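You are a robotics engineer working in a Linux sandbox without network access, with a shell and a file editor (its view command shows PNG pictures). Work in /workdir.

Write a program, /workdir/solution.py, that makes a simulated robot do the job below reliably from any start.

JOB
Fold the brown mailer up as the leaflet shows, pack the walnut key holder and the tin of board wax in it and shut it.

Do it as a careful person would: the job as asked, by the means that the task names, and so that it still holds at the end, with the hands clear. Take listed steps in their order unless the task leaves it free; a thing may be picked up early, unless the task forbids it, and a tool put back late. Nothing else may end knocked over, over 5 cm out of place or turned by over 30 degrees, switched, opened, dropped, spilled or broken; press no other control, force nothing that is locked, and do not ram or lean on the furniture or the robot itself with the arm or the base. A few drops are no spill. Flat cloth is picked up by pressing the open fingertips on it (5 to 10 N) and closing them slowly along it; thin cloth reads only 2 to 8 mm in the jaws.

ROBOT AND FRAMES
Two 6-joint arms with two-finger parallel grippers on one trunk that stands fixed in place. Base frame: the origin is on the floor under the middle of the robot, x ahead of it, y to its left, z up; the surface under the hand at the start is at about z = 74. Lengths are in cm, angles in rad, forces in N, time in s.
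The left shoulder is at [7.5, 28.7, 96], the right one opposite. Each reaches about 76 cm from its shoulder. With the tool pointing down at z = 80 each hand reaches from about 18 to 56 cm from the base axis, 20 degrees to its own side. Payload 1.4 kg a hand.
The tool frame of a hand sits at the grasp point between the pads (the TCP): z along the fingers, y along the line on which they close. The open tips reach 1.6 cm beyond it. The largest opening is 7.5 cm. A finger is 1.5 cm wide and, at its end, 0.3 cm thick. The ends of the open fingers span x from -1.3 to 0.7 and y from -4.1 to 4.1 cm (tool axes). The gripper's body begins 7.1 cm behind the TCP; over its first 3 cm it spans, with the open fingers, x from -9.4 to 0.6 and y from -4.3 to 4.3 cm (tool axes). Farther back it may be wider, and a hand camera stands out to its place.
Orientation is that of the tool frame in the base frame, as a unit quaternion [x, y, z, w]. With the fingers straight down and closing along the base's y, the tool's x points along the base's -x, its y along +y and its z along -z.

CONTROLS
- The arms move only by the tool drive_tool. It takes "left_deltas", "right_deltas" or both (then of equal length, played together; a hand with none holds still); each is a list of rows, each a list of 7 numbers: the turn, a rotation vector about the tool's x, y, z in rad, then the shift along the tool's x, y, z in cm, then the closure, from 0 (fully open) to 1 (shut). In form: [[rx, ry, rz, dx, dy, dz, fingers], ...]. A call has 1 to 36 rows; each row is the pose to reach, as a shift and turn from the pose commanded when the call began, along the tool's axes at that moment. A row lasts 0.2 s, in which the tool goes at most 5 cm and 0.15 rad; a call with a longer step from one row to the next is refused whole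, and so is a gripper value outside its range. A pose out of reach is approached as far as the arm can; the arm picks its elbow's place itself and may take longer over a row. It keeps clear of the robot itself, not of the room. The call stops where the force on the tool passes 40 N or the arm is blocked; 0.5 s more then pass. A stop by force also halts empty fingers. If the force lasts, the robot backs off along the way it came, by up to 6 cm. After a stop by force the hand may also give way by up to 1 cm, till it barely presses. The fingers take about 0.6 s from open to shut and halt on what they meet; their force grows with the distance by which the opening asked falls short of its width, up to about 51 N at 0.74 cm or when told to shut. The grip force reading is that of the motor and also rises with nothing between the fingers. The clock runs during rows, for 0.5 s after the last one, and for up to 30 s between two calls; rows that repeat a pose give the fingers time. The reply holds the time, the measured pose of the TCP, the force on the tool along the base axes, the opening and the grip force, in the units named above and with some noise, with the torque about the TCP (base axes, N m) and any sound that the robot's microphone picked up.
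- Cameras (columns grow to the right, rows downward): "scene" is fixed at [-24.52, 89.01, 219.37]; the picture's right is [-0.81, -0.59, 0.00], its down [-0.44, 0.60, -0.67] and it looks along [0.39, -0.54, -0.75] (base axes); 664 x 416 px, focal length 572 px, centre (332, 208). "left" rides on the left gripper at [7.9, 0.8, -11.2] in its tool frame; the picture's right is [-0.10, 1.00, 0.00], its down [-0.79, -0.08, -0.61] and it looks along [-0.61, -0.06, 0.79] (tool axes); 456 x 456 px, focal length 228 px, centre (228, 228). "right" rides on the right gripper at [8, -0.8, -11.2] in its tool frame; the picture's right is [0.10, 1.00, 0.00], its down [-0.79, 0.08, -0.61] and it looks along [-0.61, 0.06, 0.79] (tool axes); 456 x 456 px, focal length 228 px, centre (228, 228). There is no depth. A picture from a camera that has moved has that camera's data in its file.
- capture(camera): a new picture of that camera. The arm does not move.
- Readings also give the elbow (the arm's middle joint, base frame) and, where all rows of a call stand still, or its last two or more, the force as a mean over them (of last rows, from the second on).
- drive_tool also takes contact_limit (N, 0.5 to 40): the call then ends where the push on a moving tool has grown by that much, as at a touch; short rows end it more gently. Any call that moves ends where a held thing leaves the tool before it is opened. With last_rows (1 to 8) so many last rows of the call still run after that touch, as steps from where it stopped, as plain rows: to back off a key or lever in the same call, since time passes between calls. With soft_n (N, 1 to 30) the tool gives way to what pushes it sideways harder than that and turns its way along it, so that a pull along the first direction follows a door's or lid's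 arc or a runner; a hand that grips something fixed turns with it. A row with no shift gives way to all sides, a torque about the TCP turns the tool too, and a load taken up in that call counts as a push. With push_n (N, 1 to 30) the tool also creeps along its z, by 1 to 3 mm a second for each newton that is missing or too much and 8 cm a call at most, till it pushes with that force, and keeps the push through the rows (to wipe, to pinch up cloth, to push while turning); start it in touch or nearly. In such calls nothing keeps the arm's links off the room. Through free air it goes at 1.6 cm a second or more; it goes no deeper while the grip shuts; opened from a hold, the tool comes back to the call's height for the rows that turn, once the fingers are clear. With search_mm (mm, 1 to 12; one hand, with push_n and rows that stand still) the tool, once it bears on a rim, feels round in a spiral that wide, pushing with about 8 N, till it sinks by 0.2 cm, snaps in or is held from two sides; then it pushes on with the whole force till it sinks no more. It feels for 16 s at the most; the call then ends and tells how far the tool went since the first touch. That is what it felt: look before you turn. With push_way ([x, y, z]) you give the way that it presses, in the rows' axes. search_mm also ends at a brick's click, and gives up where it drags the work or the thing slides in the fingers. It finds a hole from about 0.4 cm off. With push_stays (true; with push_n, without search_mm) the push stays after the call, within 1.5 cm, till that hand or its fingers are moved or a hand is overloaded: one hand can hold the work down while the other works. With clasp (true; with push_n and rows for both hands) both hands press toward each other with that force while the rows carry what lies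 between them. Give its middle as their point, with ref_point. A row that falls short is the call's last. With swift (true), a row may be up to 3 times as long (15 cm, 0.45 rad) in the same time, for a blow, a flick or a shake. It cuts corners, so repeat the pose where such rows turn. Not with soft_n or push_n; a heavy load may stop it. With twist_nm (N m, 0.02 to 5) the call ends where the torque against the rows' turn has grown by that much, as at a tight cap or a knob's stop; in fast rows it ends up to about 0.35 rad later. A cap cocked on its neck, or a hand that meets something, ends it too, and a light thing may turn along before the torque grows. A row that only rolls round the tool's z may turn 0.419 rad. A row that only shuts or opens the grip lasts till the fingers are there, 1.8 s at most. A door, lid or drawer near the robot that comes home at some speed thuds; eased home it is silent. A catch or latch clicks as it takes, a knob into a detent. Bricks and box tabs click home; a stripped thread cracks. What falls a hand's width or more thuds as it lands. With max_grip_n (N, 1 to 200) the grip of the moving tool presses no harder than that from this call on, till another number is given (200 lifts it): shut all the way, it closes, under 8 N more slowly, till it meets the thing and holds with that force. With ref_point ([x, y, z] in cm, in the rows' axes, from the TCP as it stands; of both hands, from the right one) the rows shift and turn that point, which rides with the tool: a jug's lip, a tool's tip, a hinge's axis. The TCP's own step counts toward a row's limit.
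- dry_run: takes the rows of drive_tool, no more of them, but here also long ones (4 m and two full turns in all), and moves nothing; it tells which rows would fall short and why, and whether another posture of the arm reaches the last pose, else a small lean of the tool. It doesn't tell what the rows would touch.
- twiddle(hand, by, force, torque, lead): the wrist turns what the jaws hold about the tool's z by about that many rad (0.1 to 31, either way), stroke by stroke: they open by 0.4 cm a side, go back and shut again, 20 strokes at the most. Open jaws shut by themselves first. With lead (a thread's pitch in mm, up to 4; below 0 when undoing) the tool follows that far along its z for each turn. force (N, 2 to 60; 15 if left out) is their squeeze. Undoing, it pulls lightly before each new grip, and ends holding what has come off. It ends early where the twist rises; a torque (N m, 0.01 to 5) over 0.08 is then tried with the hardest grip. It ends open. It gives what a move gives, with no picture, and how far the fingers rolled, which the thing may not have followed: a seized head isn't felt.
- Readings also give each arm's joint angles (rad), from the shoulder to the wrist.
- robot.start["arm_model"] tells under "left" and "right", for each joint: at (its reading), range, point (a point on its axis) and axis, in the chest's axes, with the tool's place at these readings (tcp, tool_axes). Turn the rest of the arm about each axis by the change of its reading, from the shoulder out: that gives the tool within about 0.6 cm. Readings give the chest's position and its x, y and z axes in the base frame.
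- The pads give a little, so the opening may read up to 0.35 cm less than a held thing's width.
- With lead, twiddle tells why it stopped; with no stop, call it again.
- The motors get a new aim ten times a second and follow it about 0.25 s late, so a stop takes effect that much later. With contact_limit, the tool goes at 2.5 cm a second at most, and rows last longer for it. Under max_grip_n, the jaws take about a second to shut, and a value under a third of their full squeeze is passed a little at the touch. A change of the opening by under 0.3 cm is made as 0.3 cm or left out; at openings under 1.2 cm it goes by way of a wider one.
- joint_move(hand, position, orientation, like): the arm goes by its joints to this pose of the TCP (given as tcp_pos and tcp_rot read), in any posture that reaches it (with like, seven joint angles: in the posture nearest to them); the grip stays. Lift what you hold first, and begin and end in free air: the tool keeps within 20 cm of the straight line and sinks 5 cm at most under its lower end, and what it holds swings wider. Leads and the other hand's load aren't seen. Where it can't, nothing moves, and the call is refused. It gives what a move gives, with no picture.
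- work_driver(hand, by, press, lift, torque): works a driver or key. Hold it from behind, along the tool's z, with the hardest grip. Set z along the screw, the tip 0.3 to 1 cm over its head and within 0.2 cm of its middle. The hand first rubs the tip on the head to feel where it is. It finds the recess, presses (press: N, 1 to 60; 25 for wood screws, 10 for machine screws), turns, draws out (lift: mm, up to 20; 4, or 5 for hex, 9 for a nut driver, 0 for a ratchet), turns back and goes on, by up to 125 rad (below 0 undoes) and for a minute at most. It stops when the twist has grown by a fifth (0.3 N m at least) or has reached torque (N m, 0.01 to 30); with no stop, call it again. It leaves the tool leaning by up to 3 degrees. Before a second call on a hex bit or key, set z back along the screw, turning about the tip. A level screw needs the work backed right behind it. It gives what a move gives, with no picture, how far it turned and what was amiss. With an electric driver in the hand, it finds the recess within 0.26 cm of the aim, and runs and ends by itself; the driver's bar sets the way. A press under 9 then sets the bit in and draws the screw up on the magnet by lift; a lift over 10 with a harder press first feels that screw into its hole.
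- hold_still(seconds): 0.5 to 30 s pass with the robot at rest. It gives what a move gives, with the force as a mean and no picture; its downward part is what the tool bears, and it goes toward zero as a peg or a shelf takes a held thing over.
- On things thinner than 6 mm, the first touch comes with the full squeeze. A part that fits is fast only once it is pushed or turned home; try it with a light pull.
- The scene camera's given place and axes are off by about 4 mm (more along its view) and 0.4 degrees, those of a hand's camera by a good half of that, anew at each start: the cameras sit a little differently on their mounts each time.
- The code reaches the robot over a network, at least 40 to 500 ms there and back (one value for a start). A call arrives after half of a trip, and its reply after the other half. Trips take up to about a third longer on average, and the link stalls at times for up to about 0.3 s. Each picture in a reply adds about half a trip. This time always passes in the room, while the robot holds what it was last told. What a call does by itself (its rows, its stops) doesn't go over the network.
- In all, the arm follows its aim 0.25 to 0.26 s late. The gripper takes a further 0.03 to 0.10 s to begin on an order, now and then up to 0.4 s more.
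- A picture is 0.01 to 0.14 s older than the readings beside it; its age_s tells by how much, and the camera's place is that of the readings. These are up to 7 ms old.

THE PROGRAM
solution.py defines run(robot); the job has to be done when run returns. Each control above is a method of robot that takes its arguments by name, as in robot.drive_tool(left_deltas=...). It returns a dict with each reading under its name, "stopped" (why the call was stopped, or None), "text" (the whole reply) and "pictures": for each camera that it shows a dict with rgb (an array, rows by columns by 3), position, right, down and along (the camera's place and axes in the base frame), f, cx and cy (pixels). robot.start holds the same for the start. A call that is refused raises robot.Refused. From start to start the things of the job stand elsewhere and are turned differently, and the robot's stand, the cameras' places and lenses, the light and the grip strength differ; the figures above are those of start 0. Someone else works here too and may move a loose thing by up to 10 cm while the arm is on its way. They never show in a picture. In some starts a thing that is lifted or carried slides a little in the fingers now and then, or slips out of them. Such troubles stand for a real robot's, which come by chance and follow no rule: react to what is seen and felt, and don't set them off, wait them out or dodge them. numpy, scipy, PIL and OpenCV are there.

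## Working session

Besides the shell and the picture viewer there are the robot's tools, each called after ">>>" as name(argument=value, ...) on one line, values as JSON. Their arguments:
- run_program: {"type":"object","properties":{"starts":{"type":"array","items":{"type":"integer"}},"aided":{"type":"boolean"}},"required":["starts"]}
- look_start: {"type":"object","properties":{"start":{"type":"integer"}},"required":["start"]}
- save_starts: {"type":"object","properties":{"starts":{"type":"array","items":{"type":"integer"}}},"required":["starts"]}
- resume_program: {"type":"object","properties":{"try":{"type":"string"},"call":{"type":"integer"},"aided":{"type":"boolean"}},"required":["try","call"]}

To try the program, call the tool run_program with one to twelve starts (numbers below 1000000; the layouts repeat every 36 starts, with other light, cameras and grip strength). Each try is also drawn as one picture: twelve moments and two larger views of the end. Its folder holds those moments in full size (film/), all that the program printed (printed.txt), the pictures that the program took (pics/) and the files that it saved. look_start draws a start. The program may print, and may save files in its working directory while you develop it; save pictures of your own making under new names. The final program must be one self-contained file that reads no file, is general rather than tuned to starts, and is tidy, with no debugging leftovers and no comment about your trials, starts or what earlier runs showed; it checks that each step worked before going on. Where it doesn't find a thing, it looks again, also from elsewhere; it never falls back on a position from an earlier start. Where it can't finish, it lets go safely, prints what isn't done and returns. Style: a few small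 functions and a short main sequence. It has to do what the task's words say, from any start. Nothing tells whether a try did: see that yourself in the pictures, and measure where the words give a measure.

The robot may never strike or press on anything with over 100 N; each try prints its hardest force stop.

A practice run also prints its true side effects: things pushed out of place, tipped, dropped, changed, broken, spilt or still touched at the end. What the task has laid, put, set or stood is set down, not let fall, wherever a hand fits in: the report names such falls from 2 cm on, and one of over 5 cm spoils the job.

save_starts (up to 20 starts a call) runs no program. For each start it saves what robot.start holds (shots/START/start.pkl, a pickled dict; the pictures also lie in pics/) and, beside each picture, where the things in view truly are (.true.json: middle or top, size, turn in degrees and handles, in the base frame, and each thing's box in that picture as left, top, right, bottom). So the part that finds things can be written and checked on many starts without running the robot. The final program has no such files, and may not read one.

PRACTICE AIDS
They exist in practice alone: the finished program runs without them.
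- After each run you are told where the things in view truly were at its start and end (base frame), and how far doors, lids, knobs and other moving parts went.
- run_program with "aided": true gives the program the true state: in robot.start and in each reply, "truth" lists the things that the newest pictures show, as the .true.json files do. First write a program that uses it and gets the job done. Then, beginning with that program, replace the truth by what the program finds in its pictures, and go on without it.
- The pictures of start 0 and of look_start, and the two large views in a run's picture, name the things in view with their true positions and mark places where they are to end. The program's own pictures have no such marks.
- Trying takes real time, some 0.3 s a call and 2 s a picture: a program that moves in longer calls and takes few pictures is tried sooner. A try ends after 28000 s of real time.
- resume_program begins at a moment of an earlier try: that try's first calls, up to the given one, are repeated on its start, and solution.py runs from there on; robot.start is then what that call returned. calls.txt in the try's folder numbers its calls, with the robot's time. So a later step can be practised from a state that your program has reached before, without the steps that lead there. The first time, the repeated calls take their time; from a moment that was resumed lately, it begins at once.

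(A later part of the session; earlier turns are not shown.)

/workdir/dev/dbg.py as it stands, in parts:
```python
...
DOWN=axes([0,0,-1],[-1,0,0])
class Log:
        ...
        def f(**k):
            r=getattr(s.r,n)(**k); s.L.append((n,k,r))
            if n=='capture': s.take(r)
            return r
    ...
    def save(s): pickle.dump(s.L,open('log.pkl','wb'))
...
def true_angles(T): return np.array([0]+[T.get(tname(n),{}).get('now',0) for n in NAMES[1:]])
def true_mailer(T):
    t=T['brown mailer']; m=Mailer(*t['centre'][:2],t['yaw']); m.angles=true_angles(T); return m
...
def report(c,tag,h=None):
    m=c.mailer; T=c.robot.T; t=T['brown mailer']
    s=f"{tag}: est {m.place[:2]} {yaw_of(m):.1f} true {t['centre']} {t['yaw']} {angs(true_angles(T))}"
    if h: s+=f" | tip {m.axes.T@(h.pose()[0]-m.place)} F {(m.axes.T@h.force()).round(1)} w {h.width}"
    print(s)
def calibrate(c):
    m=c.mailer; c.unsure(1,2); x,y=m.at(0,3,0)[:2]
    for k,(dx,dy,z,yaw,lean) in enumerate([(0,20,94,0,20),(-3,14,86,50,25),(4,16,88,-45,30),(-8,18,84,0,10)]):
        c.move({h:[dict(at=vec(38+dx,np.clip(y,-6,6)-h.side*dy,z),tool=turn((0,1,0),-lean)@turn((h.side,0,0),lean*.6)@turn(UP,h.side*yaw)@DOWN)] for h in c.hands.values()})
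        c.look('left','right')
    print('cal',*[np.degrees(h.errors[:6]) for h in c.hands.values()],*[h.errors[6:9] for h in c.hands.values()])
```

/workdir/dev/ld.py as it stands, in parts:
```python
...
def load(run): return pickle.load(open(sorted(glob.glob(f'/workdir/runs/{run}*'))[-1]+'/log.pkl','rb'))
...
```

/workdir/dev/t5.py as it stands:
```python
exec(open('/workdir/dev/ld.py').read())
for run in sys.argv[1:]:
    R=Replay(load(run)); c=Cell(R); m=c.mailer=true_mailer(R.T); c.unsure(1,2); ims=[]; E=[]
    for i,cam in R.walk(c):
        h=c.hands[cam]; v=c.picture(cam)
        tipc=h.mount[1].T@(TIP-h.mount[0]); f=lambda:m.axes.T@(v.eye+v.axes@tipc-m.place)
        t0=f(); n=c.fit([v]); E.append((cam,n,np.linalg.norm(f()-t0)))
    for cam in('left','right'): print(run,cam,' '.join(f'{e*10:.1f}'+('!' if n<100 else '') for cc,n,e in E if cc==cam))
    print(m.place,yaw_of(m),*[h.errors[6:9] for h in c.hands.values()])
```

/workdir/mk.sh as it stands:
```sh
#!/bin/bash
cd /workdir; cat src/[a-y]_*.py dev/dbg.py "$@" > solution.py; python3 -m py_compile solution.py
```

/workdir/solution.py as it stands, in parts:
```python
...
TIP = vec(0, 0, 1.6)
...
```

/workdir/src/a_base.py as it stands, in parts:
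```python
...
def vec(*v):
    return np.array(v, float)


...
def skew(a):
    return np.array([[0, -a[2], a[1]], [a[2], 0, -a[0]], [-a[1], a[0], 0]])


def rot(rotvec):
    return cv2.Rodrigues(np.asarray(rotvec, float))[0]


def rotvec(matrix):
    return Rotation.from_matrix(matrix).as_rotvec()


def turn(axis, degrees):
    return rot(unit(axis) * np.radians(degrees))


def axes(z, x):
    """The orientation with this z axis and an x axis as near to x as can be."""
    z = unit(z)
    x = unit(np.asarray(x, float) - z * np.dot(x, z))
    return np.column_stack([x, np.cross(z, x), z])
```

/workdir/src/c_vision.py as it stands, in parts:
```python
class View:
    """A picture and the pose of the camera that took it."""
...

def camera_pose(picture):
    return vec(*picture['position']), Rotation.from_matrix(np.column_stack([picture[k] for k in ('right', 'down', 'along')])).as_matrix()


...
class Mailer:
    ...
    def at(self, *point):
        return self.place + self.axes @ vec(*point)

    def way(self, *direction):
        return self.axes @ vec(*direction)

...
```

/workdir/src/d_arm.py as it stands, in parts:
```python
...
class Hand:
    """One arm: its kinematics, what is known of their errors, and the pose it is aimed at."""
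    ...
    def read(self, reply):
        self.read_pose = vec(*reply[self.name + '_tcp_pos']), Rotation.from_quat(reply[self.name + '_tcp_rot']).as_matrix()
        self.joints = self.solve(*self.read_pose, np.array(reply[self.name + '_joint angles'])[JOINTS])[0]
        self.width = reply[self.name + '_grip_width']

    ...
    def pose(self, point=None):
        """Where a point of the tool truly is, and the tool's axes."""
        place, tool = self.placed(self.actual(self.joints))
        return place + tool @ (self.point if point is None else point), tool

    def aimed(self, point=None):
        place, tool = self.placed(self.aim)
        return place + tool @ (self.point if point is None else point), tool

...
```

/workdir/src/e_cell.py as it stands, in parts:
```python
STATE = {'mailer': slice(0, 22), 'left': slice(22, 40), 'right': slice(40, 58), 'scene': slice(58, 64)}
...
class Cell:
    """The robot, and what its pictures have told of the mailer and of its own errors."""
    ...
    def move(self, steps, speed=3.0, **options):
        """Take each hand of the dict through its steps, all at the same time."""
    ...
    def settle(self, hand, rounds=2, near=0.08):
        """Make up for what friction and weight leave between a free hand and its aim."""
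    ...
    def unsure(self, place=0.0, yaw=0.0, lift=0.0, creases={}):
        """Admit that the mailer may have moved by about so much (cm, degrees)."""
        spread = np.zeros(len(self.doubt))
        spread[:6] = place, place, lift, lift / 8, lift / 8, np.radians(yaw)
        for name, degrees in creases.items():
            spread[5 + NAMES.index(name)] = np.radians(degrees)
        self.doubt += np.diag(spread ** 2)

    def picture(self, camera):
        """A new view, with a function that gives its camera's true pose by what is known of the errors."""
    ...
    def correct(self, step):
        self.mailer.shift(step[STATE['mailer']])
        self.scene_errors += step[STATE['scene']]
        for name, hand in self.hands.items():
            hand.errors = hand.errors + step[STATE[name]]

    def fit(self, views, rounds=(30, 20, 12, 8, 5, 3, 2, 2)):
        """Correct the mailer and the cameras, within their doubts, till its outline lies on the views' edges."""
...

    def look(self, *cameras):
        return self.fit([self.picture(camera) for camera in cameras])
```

View /workdir/view/a.png

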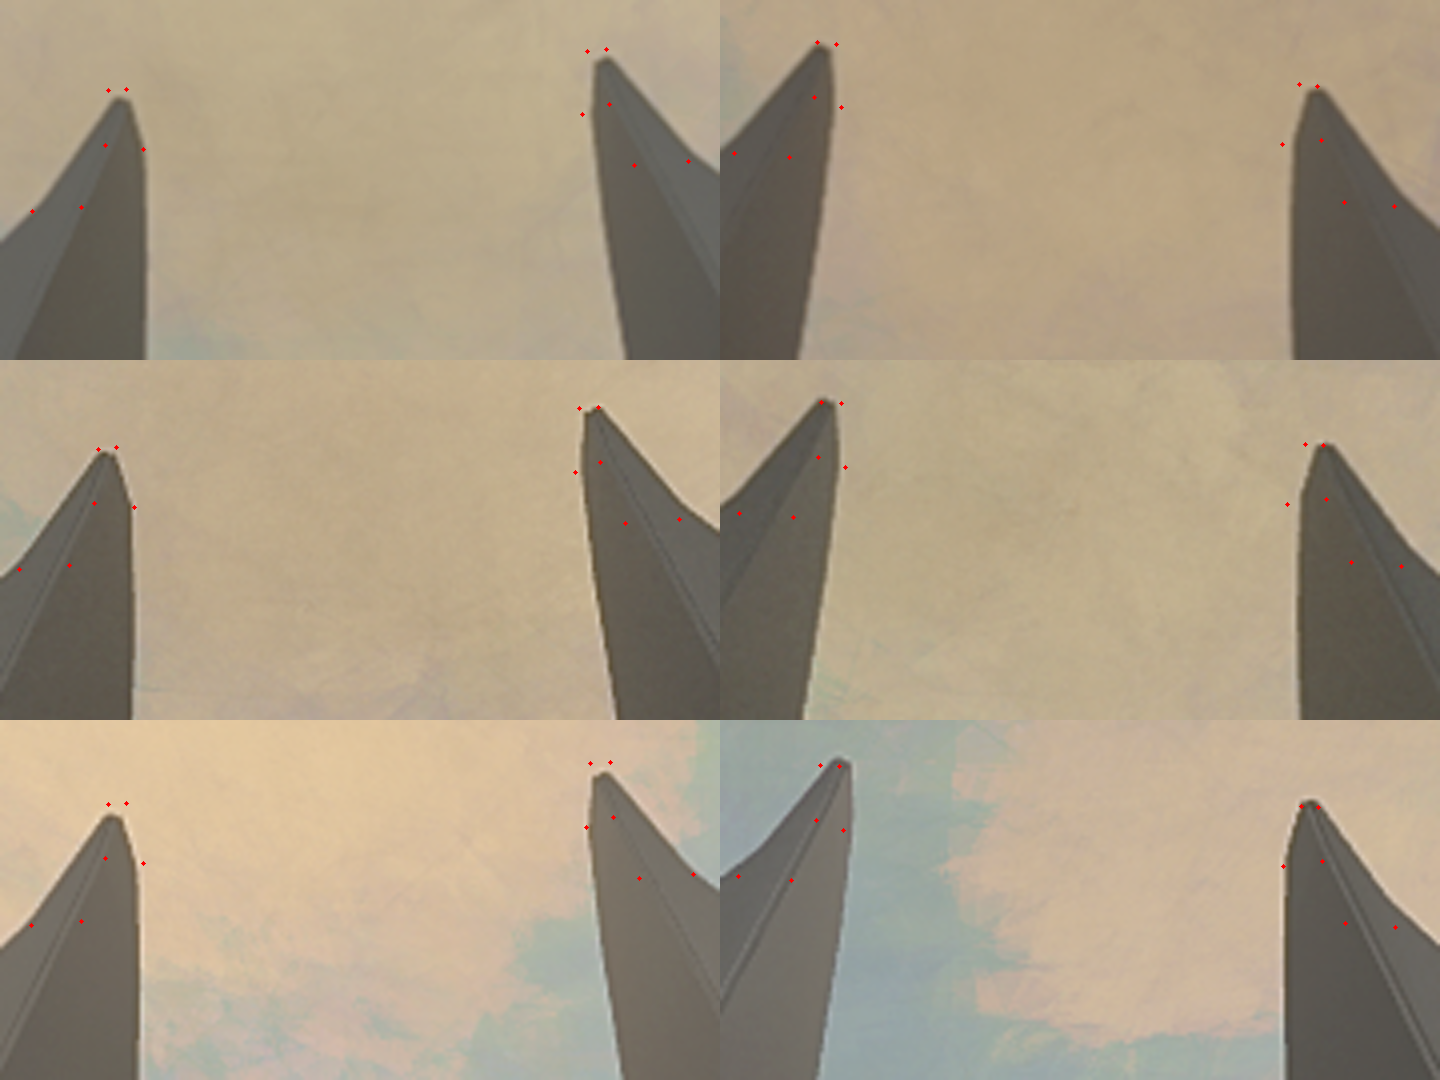

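```bash
cd /workdir; cat > dev/t9.py <<'EOF'
exec(open('/workdir/dev/ld.py').read())
def apex(light,guess):
    corner=np.int32(guess)-(12,10)
    patch=cv2.resize(light[corner[1]:corner[1]+28,corner[0]:corner[0]+25],None,fx=4,fy=4,interpolation=cv2.INTER_CUBIC)
    patch=np.exp(patch); finger=np.percentile(patch[-24:],20); back=np.median(patch[:40])
    rows,cols=np.nonzero(patch<(finger+back)/2)
    top=rows<rows.min()+12
    return corner+(vec(cols[top].mean(),rows.min())-1.5)/4, back/finger
A=[];B=[];M=[]
for s in range(36):
    st=pickle.load(open(f'/workdir/shots/{s}/start.pkl','rb'))
    for hn in('left','right'):
        h=Hand(st,hn); v=View(st['pictures'][hn]); row=[]
        for sg in (1,-1):
            q=h.mount[1].T@(vec(.6,sg*3.9,1.6)-h.mount[0]); px=227.5+228*q[:2]/q[2]; a,k=apex(v.light,px); row+=[*(a-px)] if k>1.4 and np.abs(a-px).max()<8 else [np.nan]*2
        (A if hn=='left' else B).append(row); M.append(np.r_[h.mount[0],np.degrees(rotvec(h.mount[1]))])
for X in (A,B): X=np.array(X); print(np.nanmedian(X,0),np.nanmean(X,0),np.nanstd(X,0),np.isnan(X).sum(0), 'diff',np.nanmean(X[:,:2]-X[:,2:],0),np.nanstd(X[:,:2]-X[:,2:],0))
M=np.array(M); print(M[0::2].mean(0),M[0::2].std(0),M[1::2].mean(0),M[1::2].std(0))
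X=np.array(A); k=~np.isnan(X).any(1); print(np.corrcoef(np.c_[X[k],M[0::2][k]].T)[:4,4:])
EOF
python3 dev/t9.py
```

```text
[ 1.21  0.85 -0.77  1.6 ] [ 1.05  0.79 -1.17  1.28] [2.78 2.38 2.09 2.16] [2 2 0 0] diff [ 2.16 -0.43] [2.35 0.5 ]
[ 0.85  1.01 -1.33  0.9 ] [ 0.67  1.38 -1.49  1.07] [2.39 2.13 2.07 2.33] [1 1 2 2] diff [2.41 0.24] [2.44 0.49]
[  7.97   0.75 -11.24 -28.44 -31.37  91.74] [0.07 0.09 0.02 0.08 0.07 0.07] [  7.95  -0.76 -11.28 -30.56 -27.73  81.06] [0.04 0.04 0.02 0.07 0.07 0.07]
[[ 0.06  0.4  -0.05 -0.14  0.14  0.03]
 [-0.38 -0.11  0.08  0.05 -0.01 -0.19]
 [ 0.15  0.44  0.22 -0.18  0.23 -0.08]
 [-0.44 -0.12  0.07  0.06 -0.04 -0.23]]
```

```bash
cd /workdir; python3 - <<'EOF'
s=open('src/c_vision.py').read()
s=s.replace('''def camera_pose(picture):''','''def fingertip_pixel(view, guess):
    """The top of the dark finger near this pixel, or None where it doesn't stand out."""
    corner = np.int32(guess) - (12, 10)
    patch = np.exp(cv2.resize(view.light[corner[1]:corner[1] + 28, corner[0]:corner[0] + 25], None, fx=4, fy=4, interpolation=cv2.INTER_CUBIC))
    finger, ground = np.percentile(patch[-24:], 20), np.median(patch[:40])
    rows, columns = np.nonzero(patch < (finger + ground) / 2)
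    if ground > 1.4 * finger and rows.min() > 2:
        return corner + (vec(columns[rows < rows.min() + 12].mean(), rows.min()) - 1.5) / 4


def camera_pose(picture):''')
open('src/c_vision.py','w').write(s)
s=open('src/e_cell.py').read()
s=s.replace('''    def look(self''','''    def find_fingertips(self, view):
        """Learn how a hand's camera sits on its mount from where it shows the open fingertips."""
        hand = self.hands[view.camera]
        for side in (1, -1):
            sight = vec(0.52, side * (hand.width / 2 + 0.23), 1.57) - hand.mount[0] - hand.errors[6:9]
            facing = rot(hand.errors[9:12]) @ hand.mount[1]
            x, y, depth = sight @ facing
            guess = view.centre + view.focal * vec(x, y) / depth
            seen = fingertip_pixel(view, guess)
            grad, slope = view.focal / depth * vec((1, 0, -x / depth), (0, 1, -y / depth)) @ facing.T, np.zeros((2, len(self.doubt)))
            slope[:, STATE[hand.name]][:, 6:12] = np.hstack([-grad, grad @ skew(sight)])
            sureness = np.linalg.inv(slope @ self.doubt @ slope.T + 0.6 * np.eye(2))
            if seen is not None and (seen - guess) @ sureness @ (seen - guess) < 12:
                gain = self.doubt @ slope.T @ sureness
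                self.correct(gain @ (seen - guess))
                self.doubt -= gain @ slope @ self.doubt

    def look(self''')
open('src/e_cell.py','w').write(s)
s=open('dev/dbg.py').read()
s=s.replace("        c.look('left','right')\n","        V=[c.picture(n) for n in c.hands]\n        for v in V: c.find_fingertips(v)\n        c.fit(V)\n")
open('dev/dbg.py','w').write(s)
s=open('dev/t5.py').read()
s=s.replace("v=c.picture(cam)\n","v=c.picture(cam)\n        if len([e for e in E if e[0]==cam])<4: c.find_fingertips(v); v.eye,v.axes,_=v.locate()\n")
open('dev/t5.py','w').write(s)
EOF
python3 dev/t5.py 025_start27 025_start4 013
cat > exp/e1.py <<'EOF'
def run(robot):
    robot=Log(robot)
    try: go(robot)
    finally: robot.save()
def go(robot):
    c=Cell(robot); m=c.mailer=true_mailer(robot.T)
    calibrate(c); report(c,'cal')
    H=c.left
    def look(tag,h=H,u=.3):
        v=c.picture(h.name); m.angles=true_angles(robot.T); c.unsure(u,u*3); c.fit([v]); report(c,tag,h)
    c.move({c.right:[dict(at=vec(36,-30,90),tool=DOWN)]})
    R=axes(m.way(0,.035,-1),m.way(-1,0,0)); s=np.sign(R[:,1]@m.way(0,1,0)); u=4
    c.move({H:[dict(at=m.at(u,-5.15,6),tool=R,point=(0,s*3.75,1.6))]}); look('above',u=0)
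    c.move({H:[dict(at=m.at(u,-5.15,1.5))]},1.5); look('above',u=0)
    for i in range(5):
        r=robot.hold_still(seconds=.5); H.read(r); print(r['t'],(H.sent_joints-H.joints)*1e3)
    c.move({H:[dict(at=m.at(u,-5.15,.6))]},.5); c.settle(H); look('settled',u=0)
    P=(0,0,-14); mid=(0,s*2.2,1.6)
    c.move({H:[dict(at=m.at(u,-5.15,.15)),dict(point=mid,push=P,rows=5)]},.5); look('down')
    c.move({H:[dict(gap=0,push=P,rows=2)]},max_grip_n=8); look('pinch')
    if H.width<5: return
    c.move({H:[dict(point=(0,s*(H.width/2+.2),1.6),push=P)]})
    for a in (10,20,30,40,50,60):
        c.move({H:[dict(tool=turn(m.way(-1,0,0),a)@R,push=P)]},1); look(f'up{a}')
        if H.width<5: return
    p=H.aimed()[0]
    c.move({H:[dict(gap=7.5,point=(0,s*3.75,1.6),at=p+[0,0,.5],rows=4)]}); look('open')
    c.move({H:[dict(at=p+m.way(0,6,4))]}); look('away')
    c.move({H:[dict(at=m.at(0,3,4),tool=axes(m.way(0,-.7,-1),m.way(-1,0,0)),point=TIP,gap=0)]}); look('away')
    c.move({H:[dict(at=m.at(0,3,.15)),dict(push=(0,0,-8),rows=3)]},1); look('hold')
    G=c.right; R=axes(m.way(0,1.2,-1),m.way(-1,0,0))
    c.move({G:[dict(at=m.at(u,-15,8),tool=R,gap=0),dict(at=m.at(u,-15,.5))]}); look('b',G)
    for v in (-9,-7,-6,-5,-4,-3,-2,-1):
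        c.move({G:[dict(at=m.at(u,v,min(3,.5+(v+9)*.8)))]},.7); look(f'v{v}',G)
        c.move({G:[dict(at=m.at(u,v-5,1))]},1); look('  rel',G)
    robot.hold_still(seconds=30); look('30s',G)
EOF
./mk.sh exp/e1.py
```

```text
025_start27 left 3.5 12.3 1.7 0.4 1.5 1.4 0.4 0.3 0.7 0.3 0.7 0.9 1.0 1.4 0.5 0.6 0.2 0.7 0.9 1.1 1.9 1.4 0.7 1.2 0.2 0.9 0.4 0.7 0.5 0.9
025_start27 right 10.5 4.3 2.1! 1.0 1.4 2.3 1.7 1.4 1.0 0.5 2.3 1.3 0.7 1.1 1.5 1.5 0.9 1.8 1.2 1.0 1.0 0.6 0.3 1.1 1.4 0.5! 1.3 1.6 1.0! 1.2
[36.36  7.02 74.15] 0.4160289312812192 [ 0.06 -0.11 -0.02] [-0.19 -0.04  0.22]
025_start4 left 5.4 2.8 0.6 0.6 0.8 0.5 1.3 0.7 0.9 0.7 1.4 0.5 0.6 0.5 1.1 0.5 0.8 0.6 1.0 0.8 1.2 0.6 1.1 0.5 0.8 0.6 0.9 0.8 0.4 0.9
025_start4 right 6.5 1.5 1.2 1.4 1.3 1.8 0.5 1.0 1.0 1.2 2.0 0.6 0.3 0.2 1.4 0.7 0.7 0.4 0.8 0.4 0.4 0.6 0.3 0.4 1.4 0.8 1.0 0.6 0.4 0.6
[39.51 12.48 74.15] -83.50075048505718 [-0.07 -0.03  0.05] [-0.33  0.02  0.3 ]
013 left 3.7 2.0 1.6 0.9 1.2 1.7 1.1 0.9 1.0 1.2 0.7 1.2 0.4 1.1 0.5 0.4 1.1 0.7 0.6 0.4 0.5 0.6 0.5 0.5 0.3 0.6 0.3 0.5 0.8 1.0 0.9 0.1 0.9 0.9 0.8 1.2 0.4 1.0 1.0 0.7
013 right 4.9 1.4 1.0 1.1 0.8 0.6 0.9 0.8 0.8 0.9 0.6 0.6 1.1 0.4 0.7 0.2 0.3 0.7 0.5 0.4 0.4 0.6 0.5 0.7 0.9 0.7 0.5 0.4 0.6 0.5 0.6 0.1 0.3 0.7 0.3 0.5 0.8 0.3 0.4 0.5
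[44.57  1.38 74.15] -76.18223653258903 [0.01 0.03 0.19] [ 0.1  -0.09 -0.52]
```

>>> run_program(starts=[27], aided=true)

```text
start 27: the program ran to its end; ended at 51 s after 36 calls; force stops 0; side effects: order box is still touched; picture: runs/026_start27/film.png
truly, at the start (base frame, cm): brown mailer middle [36.9, 6.8, 74.1], turned 0.0 degrees; walnut key holder middle [39.9, 43.6, 74.9], turned 96.0 degrees; brown mailer inside top [36.9, 7.2, 74.3], turned 0.0 degrees; tin of board wax middle [39.4, -25.7, 74.9], turned 128.0 degrees; brown mailer front wall middle [36.9, -2.3, 74.1], turned to 0.0 degrees (shut 90.0, open 0.0); brown mailer left front ear middle [24.8, -2.2, 74.1], turned to -0.0 degrees (shut 90.0, open 0.0); brown mailer lid middle [36.9, 24.7, 74.1], turned to -0.0 degrees (shut 90.0, open 0.0); brown mailer back wall middle [36.9, 15.8, 74.1], turned to -0.0 degrees (shut 90.0, open 0.0); brown mailer left lid wing middle [25.9, 24.8, 74.1], turned to 0.0 degrees (shut 90.0, open 0.0); brown mailer left back ear middle [24.8, 15.7, 74.1], turned to 0.0 degrees (shut 90.0, open 0.0); brown mailer left outer wall middle [23.9, 6.8, 74.1], turned to -0.0 degrees (shut 90.0, open 0.0); brown mailer right front ear middle [49.0, -2.2, 74.1], turned to -0.0 degrees (shut 90.0, open 0.0); brown mailer tuck flap middle [36.9, 33.2, 74.1], turned to -0.0 degrees (shut 90.0, open 0.0); brown mailer left wall top middle [20.4, 6.8, 74.1], turned to -0.0 degrees (shut 90.0, open 0.0); brown mailer right lid wing middle [48.0, 24.8, 74.1], turned to 0.0 degrees (shut 90.0, open 0.0); brown mailer right back ear middle [49.0, 15.7, 74.1], turned to 0.0 degrees (shut 90.0, open 0.0)
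truly, at the end (base frame, cm): brown mailer middle [37.0, 6.3, 74.2], turned 0.0 degrees; walnut key holder middle [39.9, 43.6, 74.9], turned 96.0 degrees; brown mailer inside top [37.0, 6.7, 74.3], turned 0.0 degrees; tin of board wax middle [39.4, -25.7, 74.9], turned 128.0 degrees; brown mailer front wall middle [36.9, -2.7, 74.5], turned to 5.9 degrees (shut 90.0, open 0.0); brown mailer right front ear middle [49.0, -2.7, 74.5], turned to 0.0 degrees (shut 90.0, open 0.0); brown mailer right outer wall middle [50.0, 6.2, 74.2], turned to 0.0 degrees (shut 90.0, open 0.0); brown mailer right wall top middle [53.4, 6.2, 74.2], turned to -0.0 degrees (shut 90.0, open 0.0); brown mailer left front ear middle [24.8, -2.5, 74.5], turned to 0.0 degrees (shut 90.0, open 0.0); brown mailer back wall middle [37.0, 15.4, 74.2], turned to -0.0 degrees (shut 90.0, open 0.0); brown mailer right inner wall middle [56.9, 6.2, 74.2], turned to -0.0 degrees (shut 90.0, open 0.0); brown mailer right back ear middle [49.1, 15.1, 74.2], turned to 0.0 degrees (shut 90.0, open 0.0); brown mailer left outer wall middle [24.0, 6.4, 74.2], turned to 0.0 degrees (shut 90.0, open 0.0); brown mailer left wall top middle [20.5, 6.4, 74.2], turned to -0.0 degrees (shut 90.0, open 0.0); brown mailer left back ear middle [24.9, 15.3, 74.2], turned to 0.0 degrees (shut 90.0, open 0.0); brown mailer left inner wall middle [17.0, 6.4, 74.2], turned to -0.0 degrees (shut 90.0, open 0.0)
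truly, parts that move: brown mailer front wall turns from 90 (shut) to 0 (open) degrees: 0 at the start, 0 to 20.7 on the way, 5.9 at the end; brown mailer left front ear turns from 90 (shut) to 0 (open) degrees: -0 at the start, -0 to -0 on the way, 0 at the end; brown mailer lid turns from 90 (shut) to 0 (open) degrees: -0 at the start, -0 to -0 on the way, -0 at the end; brown mailer back wall turns from 90 (shut) to 0 (open) degrees: -0 at the start, -0 to -0 on the way, -0 at the end; brown mailer left lid wing turns from 90 (shut) to 0 (open) degrees: 0 at the start, 0 to 0 on the way, 0 at the end; brown mailer left back ear turns from 90 (shut) to 0 (open) degrees: 0 at the start, 0 to 0 on the way, 0 at the end; brown mailer left outer wall turns from 90 (shut) to 0 (open) degrees: -0 at the start, -0 to -0 on the way, 0 at the end; brown mailer right front ear turns from 90 (shut) to 0 (open) degrees: -0 at the start, -0 to -0 on the way, 0 at the end
cal [ 0.54  0.35  0.93  1.98  2.24 -1.11] [ 0.74  0.05  0.21 -0.25  0.26 -0.33] [ 0.08 -0.1  -0.04] [-0.17 -0.    0.19]
cal: est [36.09  7.08] 0.7 true [36.9, 6.8, 74.1] 0.0 
above: est [36.07  7.08] 0.6 true [36.9, 6.8, 74.1] 0.0  | tip [ 4.1  -4.93  6.05] F [-0.4  0.1  2.4] w 7.5
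above: est [36.06  7.07] 0.5 true [36.9, 6.8, 74.1] 0.0  | tip [ 4.06 -5.13  1.75] F [-0.3 -0.1 -3.5] w 7.5
24.4 [  3.92  14.13  11.6  -11.95   4.62   8.25]
25.6 [  3.8   14.42  10.62 -11.26   4.61   8.13]
26.8 [  3.67  14.71   9.64 -10.57   4.61   8.  ]
28.0 [ 3.54 14.86  8.53 -9.6   4.6   7.87]
29.2 [ 3.41 15.29  7.69 -9.19  4.6   7.74]
settled: est [36.06  7.07] 0.5 true [36.9, 6.8, 74.1] 0.0  | tip [ 3.97 -5.19  0.61] F [-0.3  0.  -2.3] w 7.5
down: est [35.94  7.08] 0.4 true [36.9, 6.8, 74.2] 0.0  | tip [ 4.07 -6.7  -0.23] F [  0.3  -1.  -14.7] w 7.5
pinch: est [35.94  6.94] 0.3 true [36.9, 6.6, 74.2] 0.0  | tip [ 4.11 -6.54 -0.21] F [  0.3  -1.  -14.4] w 6.92
up10: est [36.02  7.1 ] 0.5 true [36.9, 6.6, 74.1] 0.0 front=10 | tip [ 4.08 -5.05 -0.12] F [  0.7  -1.  -11.5] w 6.89
up20: est [36.08  7.16] 0.5 true [36.9, 6.6, 74.1] 0.0 front=21 | tip [ 3.99 -5.07 -0.1 ] F [  0.9  -0.6 -10.4] w 6.83
up30: est [36.17  6.89] 0.1 true [36.9, 6.3, 74.2] 0.0 front=6 | tip [ 3.86 -4.35 -0.56] F [ 0.4  0.4 -8.2] w 4.65
```

```bash
cd /workdir; python3 - <<'EOF'
s=open('exp/e1.py').read()
s=s.replace("""    for i in range(5):
        r=robot.hold_still(seconds=.5); H.read(r); print(r['t'],(H.sent_joints-H.joints)*1e3)
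""","")
s=s.replace("(10,20,30,40,50,60)","(55,)").replace("@R,push=P)]},1)","@R,push=P)]},3)").replace("max_grip_n=8","max_grip_n=10").replace("(0,0,-14)","(0,0,-17)")
s=s.replace("        if H.width<5: return\n    p=H","    p=H")
open('exp/e1.py','w').write(s)
EOF
./mk.sh exp/e1.py
```

```text
(no output)
```

>>> run_program(starts=[27], aided=true)

```text
start 27: the program ran to its end; ended at 136 s after 72 calls; force stops 0; side effects: order box is still touched; picture: runs/027_start27/film.png
truly, at the start (base frame, cm): brown mailer middle [36.9, 6.8, 74.1], turned 0.0 degrees; walnut key holder middle [39.9, 43.6, 74.9], turned 96.0 degrees; brown mailer inside top [36.9, 7.2, 74.3], turned 0.0 degrees; tin of board wax middle [39.4, -25.7, 74.9], turned 128.0 degrees; brown mailer front wall middle [36.9, -2.3, 74.1], turned to 0.0 degrees (shut 90.0, open 0.0); brown mailer left front ear middle [24.8, -2.2, 74.1], turned to -0.0 degrees (shut 90.0, open 0.0); brown mailer lid middle [36.9, 24.7, 74.1], turned to -0.0 degrees (shut 90.0, open 0.0); brown mailer back wall middle [36.9, 15.8, 74.1], turned to -0.0 degrees (shut 90.0, open 0.0); brown mailer left lid wing middle [25.9, 24.8, 74.1], turned to 0.0 degrees (shut 90.0, open 0.0); brown mailer left back ear middle [24.8, 15.7, 74.1], turned to 0.0 degrees (shut 90.0, open 0.0); brown mailer left outer wall middle [23.9, 6.8, 74.1], turned to -0.0 degrees (shut 90.0, open 0.0); brown mailer right front ear middle [49.0, -2.2, 74.1], turned to -0.0 degrees (shut 90.0, open 0.0); brown mailer tuck flap middle [36.9, 33.2, 74.1], turned to -0.0 degrees (shut 90.0, open 0.0); brown mailer left wall top middle [20.4, 6.8, 74.1], turned to -0.0 degrees (shut 90.0, open 0.0); brown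 mailer right lid wing middle [48.0, 24.8, 74.1], turned to 0.0 degrees (shut 90.0, open 0.0); brown mailer right back ear middle [49.0, 15.7, 74.1], turned to 0.0 degrees (shut 90.0, open 0.0)
truly, at the end (base frame, cm): brown mailer middle [37.1, 6.7, 74.1], turned 0.0 degrees; walnut key holder middle [39.9, 43.6, 74.9], turned 96.0 degrees; brown mailer inside top [37.1, 7.1, 74.3], turned 0.0 degrees; tin of board wax middle [39.4, -25.7, 74.9], turned 128.0 degrees; brown mailer back wall middle [37.1, 15.8, 74.1], turned to 0.0 degrees (shut 90.0, open 0.0); brown mailer front wall middle [37.0, -2.3, 74.2], turned to 0.0 degrees (shut 90.0, open 0.0); brown mailer right front ear middle [49.1, -2.3, 74.2], turned to 0.0 degrees (shut 90.0, open 0.0); brown mailer right outer wall middle [50.1, 6.7, 74.1], turned to 0.0 degrees (shut 90.0, open 0.0); brown mailer right back ear middle [49.2, 15.6, 74.2], turned to 0.0 degrees (shut 90.0, open 0.0); brown mailer lid middle [37.2, 24.7, 74.1], turned to -0.0 degrees (shut 90.0, open 0.0); brown mailer left outer wall middle [24.1, 6.8, 74.2], turned to 0.0 degrees (shut 90.0, open 0.0); brown mailer left front ear middle [24.9, -2.1, 74.2], turned to 0.0 degrees (shut 90.0, open 0.0); brown mailer right lid wing middle [48.2, 24.7, 74.2], turned to 0.0 degrees (shut 90.0, open 0.0); brown mailer left lid wing middle [26.1, 24.8, 74.2], turned to 0.0 degrees (shut 90.0, open 0.0); brown mailer tuck flap middle [37.2, 33.2, 74.1], turned to 0.0 degrees (shut 90.0, open 0.0); mailer leaflet middle [68.9, -31.2, 87.3], turned -104.0 degrees
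truly, parts that move: brown mailer front wall turns from 90 (shut) to 0 (open) degrees: 0 at the start, 0 to 0.1 on the way, 0 at the end; brown mailer left front ear turns from 90 (shut) to 0 (open) degrees: -0 at the start, -0 to -0 on the way, 0 at the end; brown mailer lid turns from 90 (shut) to 0 (open) degrees: -0 at the start, -0 to -0 on the way, -0 at the end; brown mailer back wall turns from 90 (shut) to 0 (open) degrees: -0 at the start, -0 to -0 on the way, 0 at the end; brown mailer left lid wing turns from 90 (shut) to 0 (open) degrees: 0 at the start, 0 to 0 on the way, 0 at the end; brown mailer left back ear turns from 90 (shut) to 0 (open) degrees: 0 at the start, 0 to 0 on the way, 0 at the end; brown mailer left outer wall turns from 90 (shut) to 0 (open) degrees: -0 at the start, -0 to 0.1 on the way, 0 at the end; brown mailer right front ear turns from 90 (shut) to 0 (open) degrees: -0 at the start, -0 to -0 on the way, 0 at the end
-0.18] F [  0.4  -1.3 -18.7] w 6.64
up55: est [36.25  7.12] 0.5 true [37.0, 6.7, 74.2] 0.0  | tip [ 4.22 -4.62 -1.49] F [ -0.3   1.2 -11. ] w 2.6
open: est [36.31  7.59] 0.3 true [37.0, 7.2, 74.2] 0.0  | tip [ 3.42 -5.8   0.35] F [-0.2  0.7  1.3] w 7.5
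away: est [36.35  7.57] 0.3 true [37.0, 7.2, 74.2] 0.0  | tip [3.8  0.26 4.05] F [-0.3  0.9  1.5] w 7.5
away: est [36.21  7.47] 0.3 true [37.0, 7.2, 74.2] 0.0  | tip [0.24 3.19 3.94] F [-0.3 -0.2 -0.2] w 5.4
hold: est [36.17  7.28] 0.3 true [37.1, 6.8, 74.1] 0.0  | tip [0.59 3.69 0.28] F [ 0.7 -2.5 -8.5] w 0.34
b: est [36.19  7.45] 0.3 true [37.1, 6.8, 74.1] 0.0  | tip [  3.58 -15.21   0.38] F [0.6 1.  0. ] w 0.0
v-9: est [36.12  7.27] 0.4 true [37.1, 6.8, 74.1] 0.0  | tip [ 3.95 -8.98  0.49] F [ 0.2  1.4 -1.1] w 0.0
  rel: est [36.33  7.24] 0.1 true [37.1, 6.8, 74.1] 0.0  | tip [  3.76 -13.87   0.68] F [-0.2 -1.5  1.3] w 0.0
v-7: est [36.13  7.2 ] 0.3 true [37.1, 6.8, 74.1] 0.0  | tip [ 4.16 -7.1   2.14] F [ 0.5  2.1 -1.6] w 0.0
  rel: est [36.32  7.19] 0.0 true [37.1, 6.8, 74.1] 0.0  | tip [  3.75 -11.96   0.86] F [-0.5 -1.5  1.2] w 0.0
v-6: est [36.1   7.17] 0.2 true [37.1, 6.8, 74.1] 0.0  | tip [ 3.96 -6.24  2.64] F [ 0.6  1.6 -0.8] w 0.0
  rel: est [36.32  7.14] -0.0 true [37.1, 6.8, 74.1] 0.0  | tip [  3.94 -10.86   1.04] F [-0.5 -1.1  0.5] w 0.0
v-5: est [36.11  7.17] 0.3 true [37.1, 6.8, 74.1] 0.0  | tip [ 3.98 -5.27  2.63] F [ 0.6  1.4 -0.4] w 0.0
  rel: est [36.31  7.12] 0.1 true [37.1, 6.8, 74.1] 0.0  | tip [ 3.87 -9.86  1.  ] F [-0.6 -1.4  0.6] w 0.0
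v-4: est [36.09  7.14] 0.3 true [37.1, 6.8, 74.1] 0.0  | tip [ 3.85 -4.25  2.56] F [ 0.   0.7 -0.6] w 0.0
  rel: est [36.29  7.1 ] -0.0 true [37.1, 6.7, 74.1] 0.0  | tip [ 3.84 -8.92  1.06] F [-0.3 -1.   0.9] w 0.0
v-3: est [36.09  7.15] 0.3 true [37.1, 6.7, 74.1] 0.0  | tip [ 4.15 -3.13  2.96] F [ 0.1  0.9 -0.6] w 0.0
  rel: est [36.26  7.08] -0.0 true [37.1, 6.7, 74.1] 0.0  | tip [ 3.78 -7.89  0.89] F [-0.3 -1.   0.5] w 0.0
v-2: est [36.15  7.1 ] 0.3 true [37.1, 6.7, 74.1] 0.0  | tip [ 3.92 -2.24  2.69] F [-0.2  0.7 -0.6] w 0.0
  rel: est [36.24  7.07] 0.0 true [37.1, 6.7, 74.1] 0.0  | tip [ 3.71 -7.07  0.93] F [-0.2 -0.5  0.2] w 0.0
v-1: est [36.15  7.11] 0.4 true [37.1, 6.7, 74.1] 0.0  | tip [ 4.09 -1.08  3.02] F [-0.1  1.  -1.3] w 0.0
  rel: est [36.29  7.04] 0.0 true [37.1, 6.7, 74.1] 0.0  | tip [ 3.97 -5.82  1.  ] F [-0.2 -1.1  0.7] w 0.0
30s: est [36.29  7.04] 0.0 true [37.1, 6.7, 74.1] 0.0  | tip [ 3.97 -5.82  1.  ] F [-0.2 -1.1  0.7] w 0.0
```

```bash
cd /workdir; head -8 runs/027*/printed.txt; python3 dev/mp.py 027 left -r 7:11 -c 2 -s 2.2 -k 100,110,356,280
```

```text
cal [ 0.55  0.35  0.92  1.97  2.24 -1.11] [ 0.74  0.04  0.21 -0.24  0.26 -0.33] [ 0.08 -0.1  -0.04] [-0.17 -0.    0.19]
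cal: est [36.1   7.07] 0.7 true [36.9, 6.8, 74.1] 0.0 
above: est [36.07  7.08] 0.6 true [36.9, 6.8, 74.1] 0.0  | tip [ 4.18 -4.89  6.08] F [-0.4 -0.1  0.9] w 7.5
above: est [36.06  7.07] 0.5 true [36.9, 6.8, 74.1] 0.0  | tip [ 4.1  -5.12  1.73] F [-0.3 -0.1 -4.3] w 7.5
settled: est [36.06  7.07] 0.5 true [36.9, 6.8, 74.1] 0.0  | tip [ 4.15 -5.38  0.79] F [-0.4  0.1 -4. ] w 7.5
down: est [35.99  7.07] 0.5 true [36.9, 6.8, 74.1] 0.0  | tip [ 4.29 -6.94 -0.2 ] F [  0.4  -1.2 -18.9] w 7.5
pinch: est [35.96  6.9 ] 0.3 true [36.9, 6.5, 74.2] 0.0  | tip [ 4.32 -6.71 -0.18] F [  0.4  -1.3 -18.7] w 6.64
up55: est [36.25  7.12] 0.5 true [37.0, 6.7, 74.2] 0.0  | tip [ 4.22 -4.62 -1.49] F [ -0.3   1.2 -11. ] w 2.6
4
```

View /workdir/view/a.png

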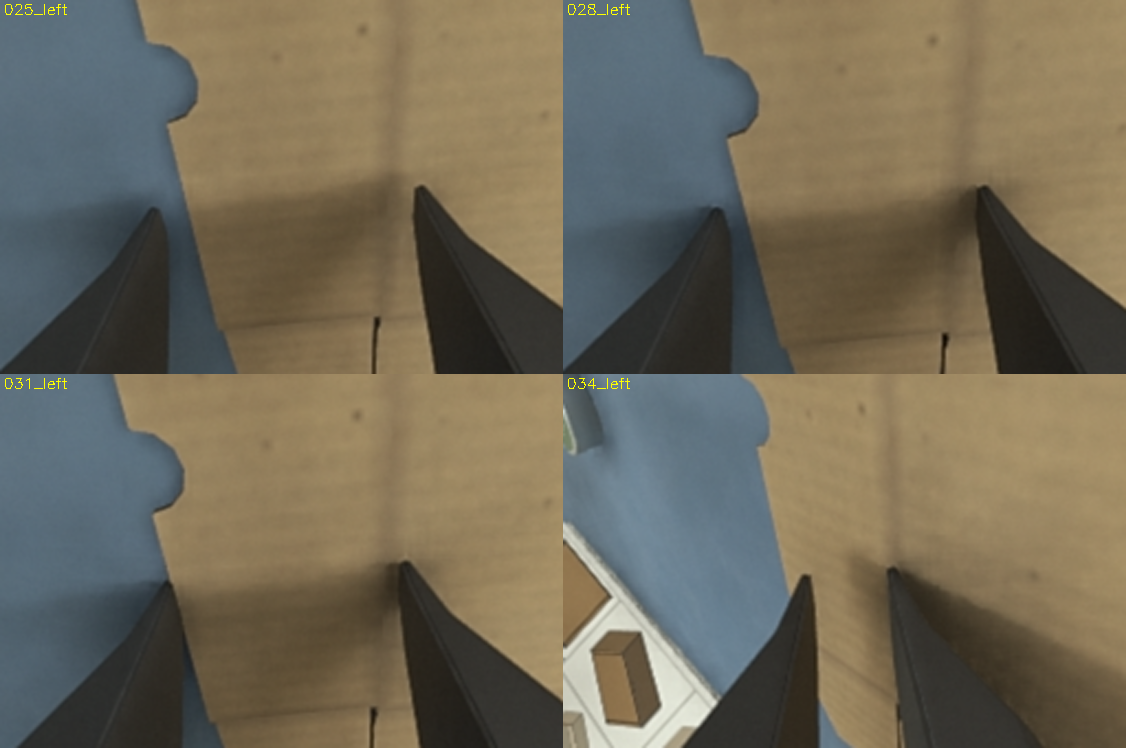

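```bash
cd /workdir; cat > exp/e3.py <<'EOF'
def run(robot):
    robot=Log(robot)
    try: go(robot)
    finally: robot.save()
def go(robot):
    c=Cell(robot); m=c.mailer=true_mailer(robot.T)
    calibrate(c); H=c.left
    def look(u=.3):
        v=c.picture(H.name); m.angles=true_angles(robot.T); c.unsure(u,u*3); c.fit([v]); return m.angles[1]
    def st():
        s=np.sign(H.pose()[1][:,1]@m.way(0,1,0)); f=lambda y:(m.axes.T@(H.pose(vec(0,s*y,1.6))[0]-m.place))[1:]
        return f'{f(-H.width/2)}{f(H.width/2)} w{H.width} g{robot.L[-2][2].get("left_grip_force")}'
    c.move({c.right:[dict(at=vec(36,-30,90),tool=DOWN)]})
    for N,G,split,tilt,sp in [(14,8,2.2,.035,1),(17,10,2.2,.035,3),(17,10,2.2,.035,1),(10,10,1,.035,1),(10,14,1,.035,2),(6,10,0,.035,1),(20,14,1,.035,3),(14,10,1,.07,1),(14,10,1,0,1)]:
        R=axes(m.way(0,tilt,-1),m.way(-1,0,0)); s=np.sign(R[:,1]@m.way(0,1,0)); u=4
        c.move({H:[dict(at=m.at(u,-5.15,3),tool=R,point=(0,s*3.75,1.6),gap=7.5,rows=5)]},max_grip_n=200); look()
        c.move({H:[dict(at=m.at(u,-5.15,.6))]},1); c.settle(H)
        P=(0,0,-N); mid=(0,s*split,1.6)
        c.move({H:[dict(at=m.at(u,-5.15,.15)),dict(point=mid,push=P,rows=5)]},.5); look(); a=st()
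        c.move({H:[dict(gap=0,push=P,rows=2)]},max_grip_n=G); look(); b=st()
        c.move({H:[dict(point=(0,s*(H.width/2+.2),1.6),push=(0,0,-max(N,14)),rows=4)]}); a0=look(); d=st()
        c.move({H:[dict(tool=turn(m.way(-1,0,0),13)@R,push=(0,0,-max(N,14)))]},sp); a1=look(); e=st()
        robot.hold_still(seconds=5); a2=look()
        print(N,G,split,tilt,sp,'->',a0,a1,a2,'\n  ',a,'|',b,'|',d,'|',e)
        c.move({H:[dict(gap=7.5,rows=4),dict(at=H.aimed()[0]+[0,0,2])]},max_grip_n=200); H.trim[:]=0
EOF
./mk.sh exp/e3.py
```

```text
(no output)
```

>>> run_program(starts=[27], aided=true)

```text
start 27: the program ran to its end; ended at 287 s after 157 calls; force stops 0; side effects: none; picture: runs/028_start27/film.png
truly, at the start (base frame, cm): brown mailer middle [36.9, 6.8, 74.1], turned 0.0 degrees; walnut key holder middle [39.9, 43.6, 74.9], turned 96.0 degrees; brown mailer inside top [36.9, 7.2, 74.3], turned 0.0 degrees; tin of board wax middle [39.4, -25.7, 74.9], turned 128.0 degrees; brown mailer front wall middle [36.9, -2.3, 74.1], turned to 0.0 degrees (shut 90.0, open 0.0); brown mailer left front ear middle [24.8, -2.2, 74.1], turned to -0.0 degrees (shut 90.0, open 0.0); brown mailer lid middle [36.9, 24.7, 74.1], turned to -0.0 degrees (shut 90.0, open 0.0); brown mailer back wall middle [36.9, 15.8, 74.1], turned to -0.0 degrees (shut 90.0, open 0.0); brown mailer left lid wing middle [25.9, 24.8, 74.1], turned to 0.0 degrees (shut 90.0, open 0.0); brown mailer left back ear middle [24.8, 15.7, 74.1], turned to 0.0 degrees (shut 90.0, open 0.0); brown mailer left outer wall middle [23.9, 6.8, 74.1], turned to -0.0 degrees (shut 90.0, open 0.0); brown mailer right front ear middle [49.0, -2.2, 74.1], turned to -0.0 degrees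 (shut 90.0, open 0.0); brown mailer tuck flap middle [36.9, 33.2, 74.1], turned to -0.0 degrees (shut 90.0, open 0.0); brown mailer left wall top middle [20.4, 6.8, 74.1], turned to -0.0 degrees (shut 90.0, open 0.0); brown mailer right lid wing middle [48.0, 24.8, 74.1], turned to 0.0 degrees (shut 90.0, open 0.0); brown mailer right back ear middle [49.0, 15.7, 74.1], turned to 0.0 degrees (shut 90.0, open 0.0)
truly, at the end (base frame, cm): brown mailer middle [37.4, 5.8, 74.2], turned -2.0 degrees; walnut key holder middle [39.9, 43.6, 74.9], turned 96.0 degrees; brown mailer inside top [37.4, 6.2, 74.3], turned -2.0 degrees; tin of board wax middle [39.4, -25.7, 74.9], turned 128.0 degrees; brown mailer front wall middle [37.0, -3.2, 74.2], turned to 0.0 degrees (shut 90.0, open 0.0); brown mailer right front ear middle [49.1, -3.6, 74.2], turned to 0.2 degrees (shut 90.0, open 0.0); brown mailer right outer wall middle [50.3, 5.2, 74.2], turned to 0.0 degrees (shut 90.0, open 0.0); brown mailer right wall top middle [53.8, 5.1, 74.2], turned to -0.0 degrees (shut 90.0, open 0.0); brown mailer left front ear middle [24.9, -2.6, 74.2], turned to 0.0 degrees (shut 90.0, open 0.0); brown mailer back wall middle [37.7, 14.8, 74.2], turned to -0.0 degrees (shut 90.0, open 0.0); brown mailer right inner wall middle [57.3, 5.0, 74.2], turned to 0.0 degrees (shut 90.0, open 0.0); brown mailer left outer wall middle [24.4, 6.3, 74.2], turned to 0.0 degrees (shut 90.0, open 0.0); brown mailer right back ear middle [49.8, 14.2, 74.2], turned to 0.0 degrees (shut 90.0, open 0.0); brown mailer left wall top middle [20.9, 6.5, 74.2], turned to -0.0 degrees (shut 90.0, open 0.0); brown mailer left back ear middle [25.6, 15.2, 74.2], turned to 0.1 degrees (shut 90.0, open 0.0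); brown mailer left inner wall middle [17.5, 6.6, 74.2], turned to -0.0 degrees (shut 90.0, open 0.0)
truly, parts that move: brown mailer front wall turns from 90 (shut) to 0 (open) degrees: 0 at the start, 0 to 13.4 on the way, 0 at the end; brown mailer left front ear turns from 90 (shut) to 0 (open) degrees: -0 at the start, -0 to -0 on the way, 0 at the end; brown mailer lid turns from 90 (shut) to 0 (open) degrees: -0 at the start, -0 to -0 on the way, -0 at the end; brown mailer back wall turns from 90 (shut) to 0 (open) degrees: -0 at the start, -0 to -0 on the way, -0 at the end; brown mailer left lid wing turns from 90 (shut) to 0 (open) degrees: 0 at the start, 0 to 0 on the way, 0 at the end; brown mailer left back ear turns from 90 (shut) to 0 (open) degrees: 0 at the start, 0 to 0.1 on the way, 0.1 at the end; brown mailer left outer wall turns from 90 (shut) to 0 (open) degrees: -0 at the start, -0 to 0.1 on the way, 0 at the end; brown mailer right front ear turns from 90 (shut) to 0 (open) degrees: -0 at the start, -0 to 0.2 on the way, 0.2 at the end
cal [ 0.52  0.38  0.9   1.97  2.23 -1.15] [ 0.73  0.04  0.21 -0.27  0.28 -0.31] [ 0.08 -0.1  -0.04] [-0.17 -0.    0.19]
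14 8 2.2 0.035 1 -> -8.837789994024623e-07 0.09999234253732027 -5.667795140667762e-07 
   [-12.49  -0.43][-5.01 -0.15] w7.48 g0.0 | [-12.18  -0.41][-5.13 -0.14] w7.06 g7.5 | [-12.18  -0.39][-5.12 -0.12] w7.06 g7.4 | [-10.59   0.78][-5.59 -0.07] w5.07 g0.0
17 10 2.2 0.035 3 -> 0.09999942052443697 -9.66277176946463e-06 9.064437748043677e-07 
   [-12.68  -0.44][-5.21 -0.16] w7.48 g0.1 | [-12.17  -0.43][-5.29 -0.15] w6.89 g9.0 | [-12.17  -0.41][-5.29 -0.14] w6.89 g8.2 | [-10.89   0.78][-5.8  -0.05] w5.15 g0.1
17 10 2.2 0.035 1 -> 0.09999815699776046 13.299997927166903 13.399996963467741 
   [-12.84  -0.37][-5.36 -0.13] w7.48 g0.1 | [-12.16  -0.42][-5.45 -0.13] w6.72 g12.4 | [-12.16  -0.39][-5.48 -0.11] w6.69 g12.2 | [-12.05   1.08][-5.51 -0.07] w6.64 g8.9
10 10 1 0.035 1 -> 0.2999959839912125 11.999998761932407 12.099993121674046 
   [-12.64  -0.34][-5.15 -0.07] w7.5 g0.1 | [-12.16  -0.33][-5.75 -0.08] w6.41 g6.7 | [-12.2   -0.34][-5.8  -0.09] w6.41 g6.5 | [-12.08   0.99][-6.04 -0.06] w6.13 g7.3
10 14 1 0.035 2 -> 0.29999886514475743 0.09999186738856065 2.3611132862643813e-06 
   [-12.67  -0.38][-5.17 -0.1 ] w7.5 g0.0 | [-12.17  -0.31][-5.46 -0.04] w6.72 g10.6 | [-12.18  -0.35][-5.47 -0.1 ] w6.72 g10.5 | [-9.45  0.56][-5.94 -0.04] w3.56 g0.0
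6 10 0 0.035 1 -> -4.436401643808519e-06 3.8525134381811505e-06 4.426359806844466e-07 
   [-12.61  -0.35][-5.12 -0.07] w7.5 g0.1 | [-12.1   -0.11][-7.56 -0.02] w4.54 g7.8 | [-12.14  -0.22][-7.6  -0.12] w4.54 g8.3 | [-7.91 -0.06][-7.91 -0.06] w0.0 g41.6
20 14 1 0.035 3 -> 0.09999777361457764 12.99999524806656 13.09999482104627 
   [-12.73  -0.4 ][-5.26 -0.11] w7.48 g0.2 | [-12.18  -0.41][-5.39 -0.11] w6.8 g13.2 | [-12.16  -0.4 ][-5.36 -0.12] w6.8 g12.2 | [-12.05   1.03][-5.39 -0.07] w6.75 g10.7
14 10 1 0.07 1 -> 0.19999631877127216 11.399999192357104 11.499997228770694 
   [-12.69  -0.39][-5.23  0.09] w7.48 g0.0 | [-12.2   -0.38][-6.33 -0.12] w5.88 g8.5 | [-12.17  -0.37][-6.55 -0.11] w5.63 g11.1 | [-12.03   0.87][-6.47  0.02] w5.63 g11.1
14 10 1 0 1 -> 0.09999671639859557 0.2999933915786198 3.7427551717554396e-06 
   [-12.61  -0.29][-5.11 -0.1 ] w7.5 g0.1 | [-12.16  -0.35][-5.16 -0.13] w7.0 g6.7 | [-12.17  -0.33][-5.18 -0.1 ] w7.0 g6.6 | [-10.24   0.84][-5.59 -0.03] w4.73 g0.2
```

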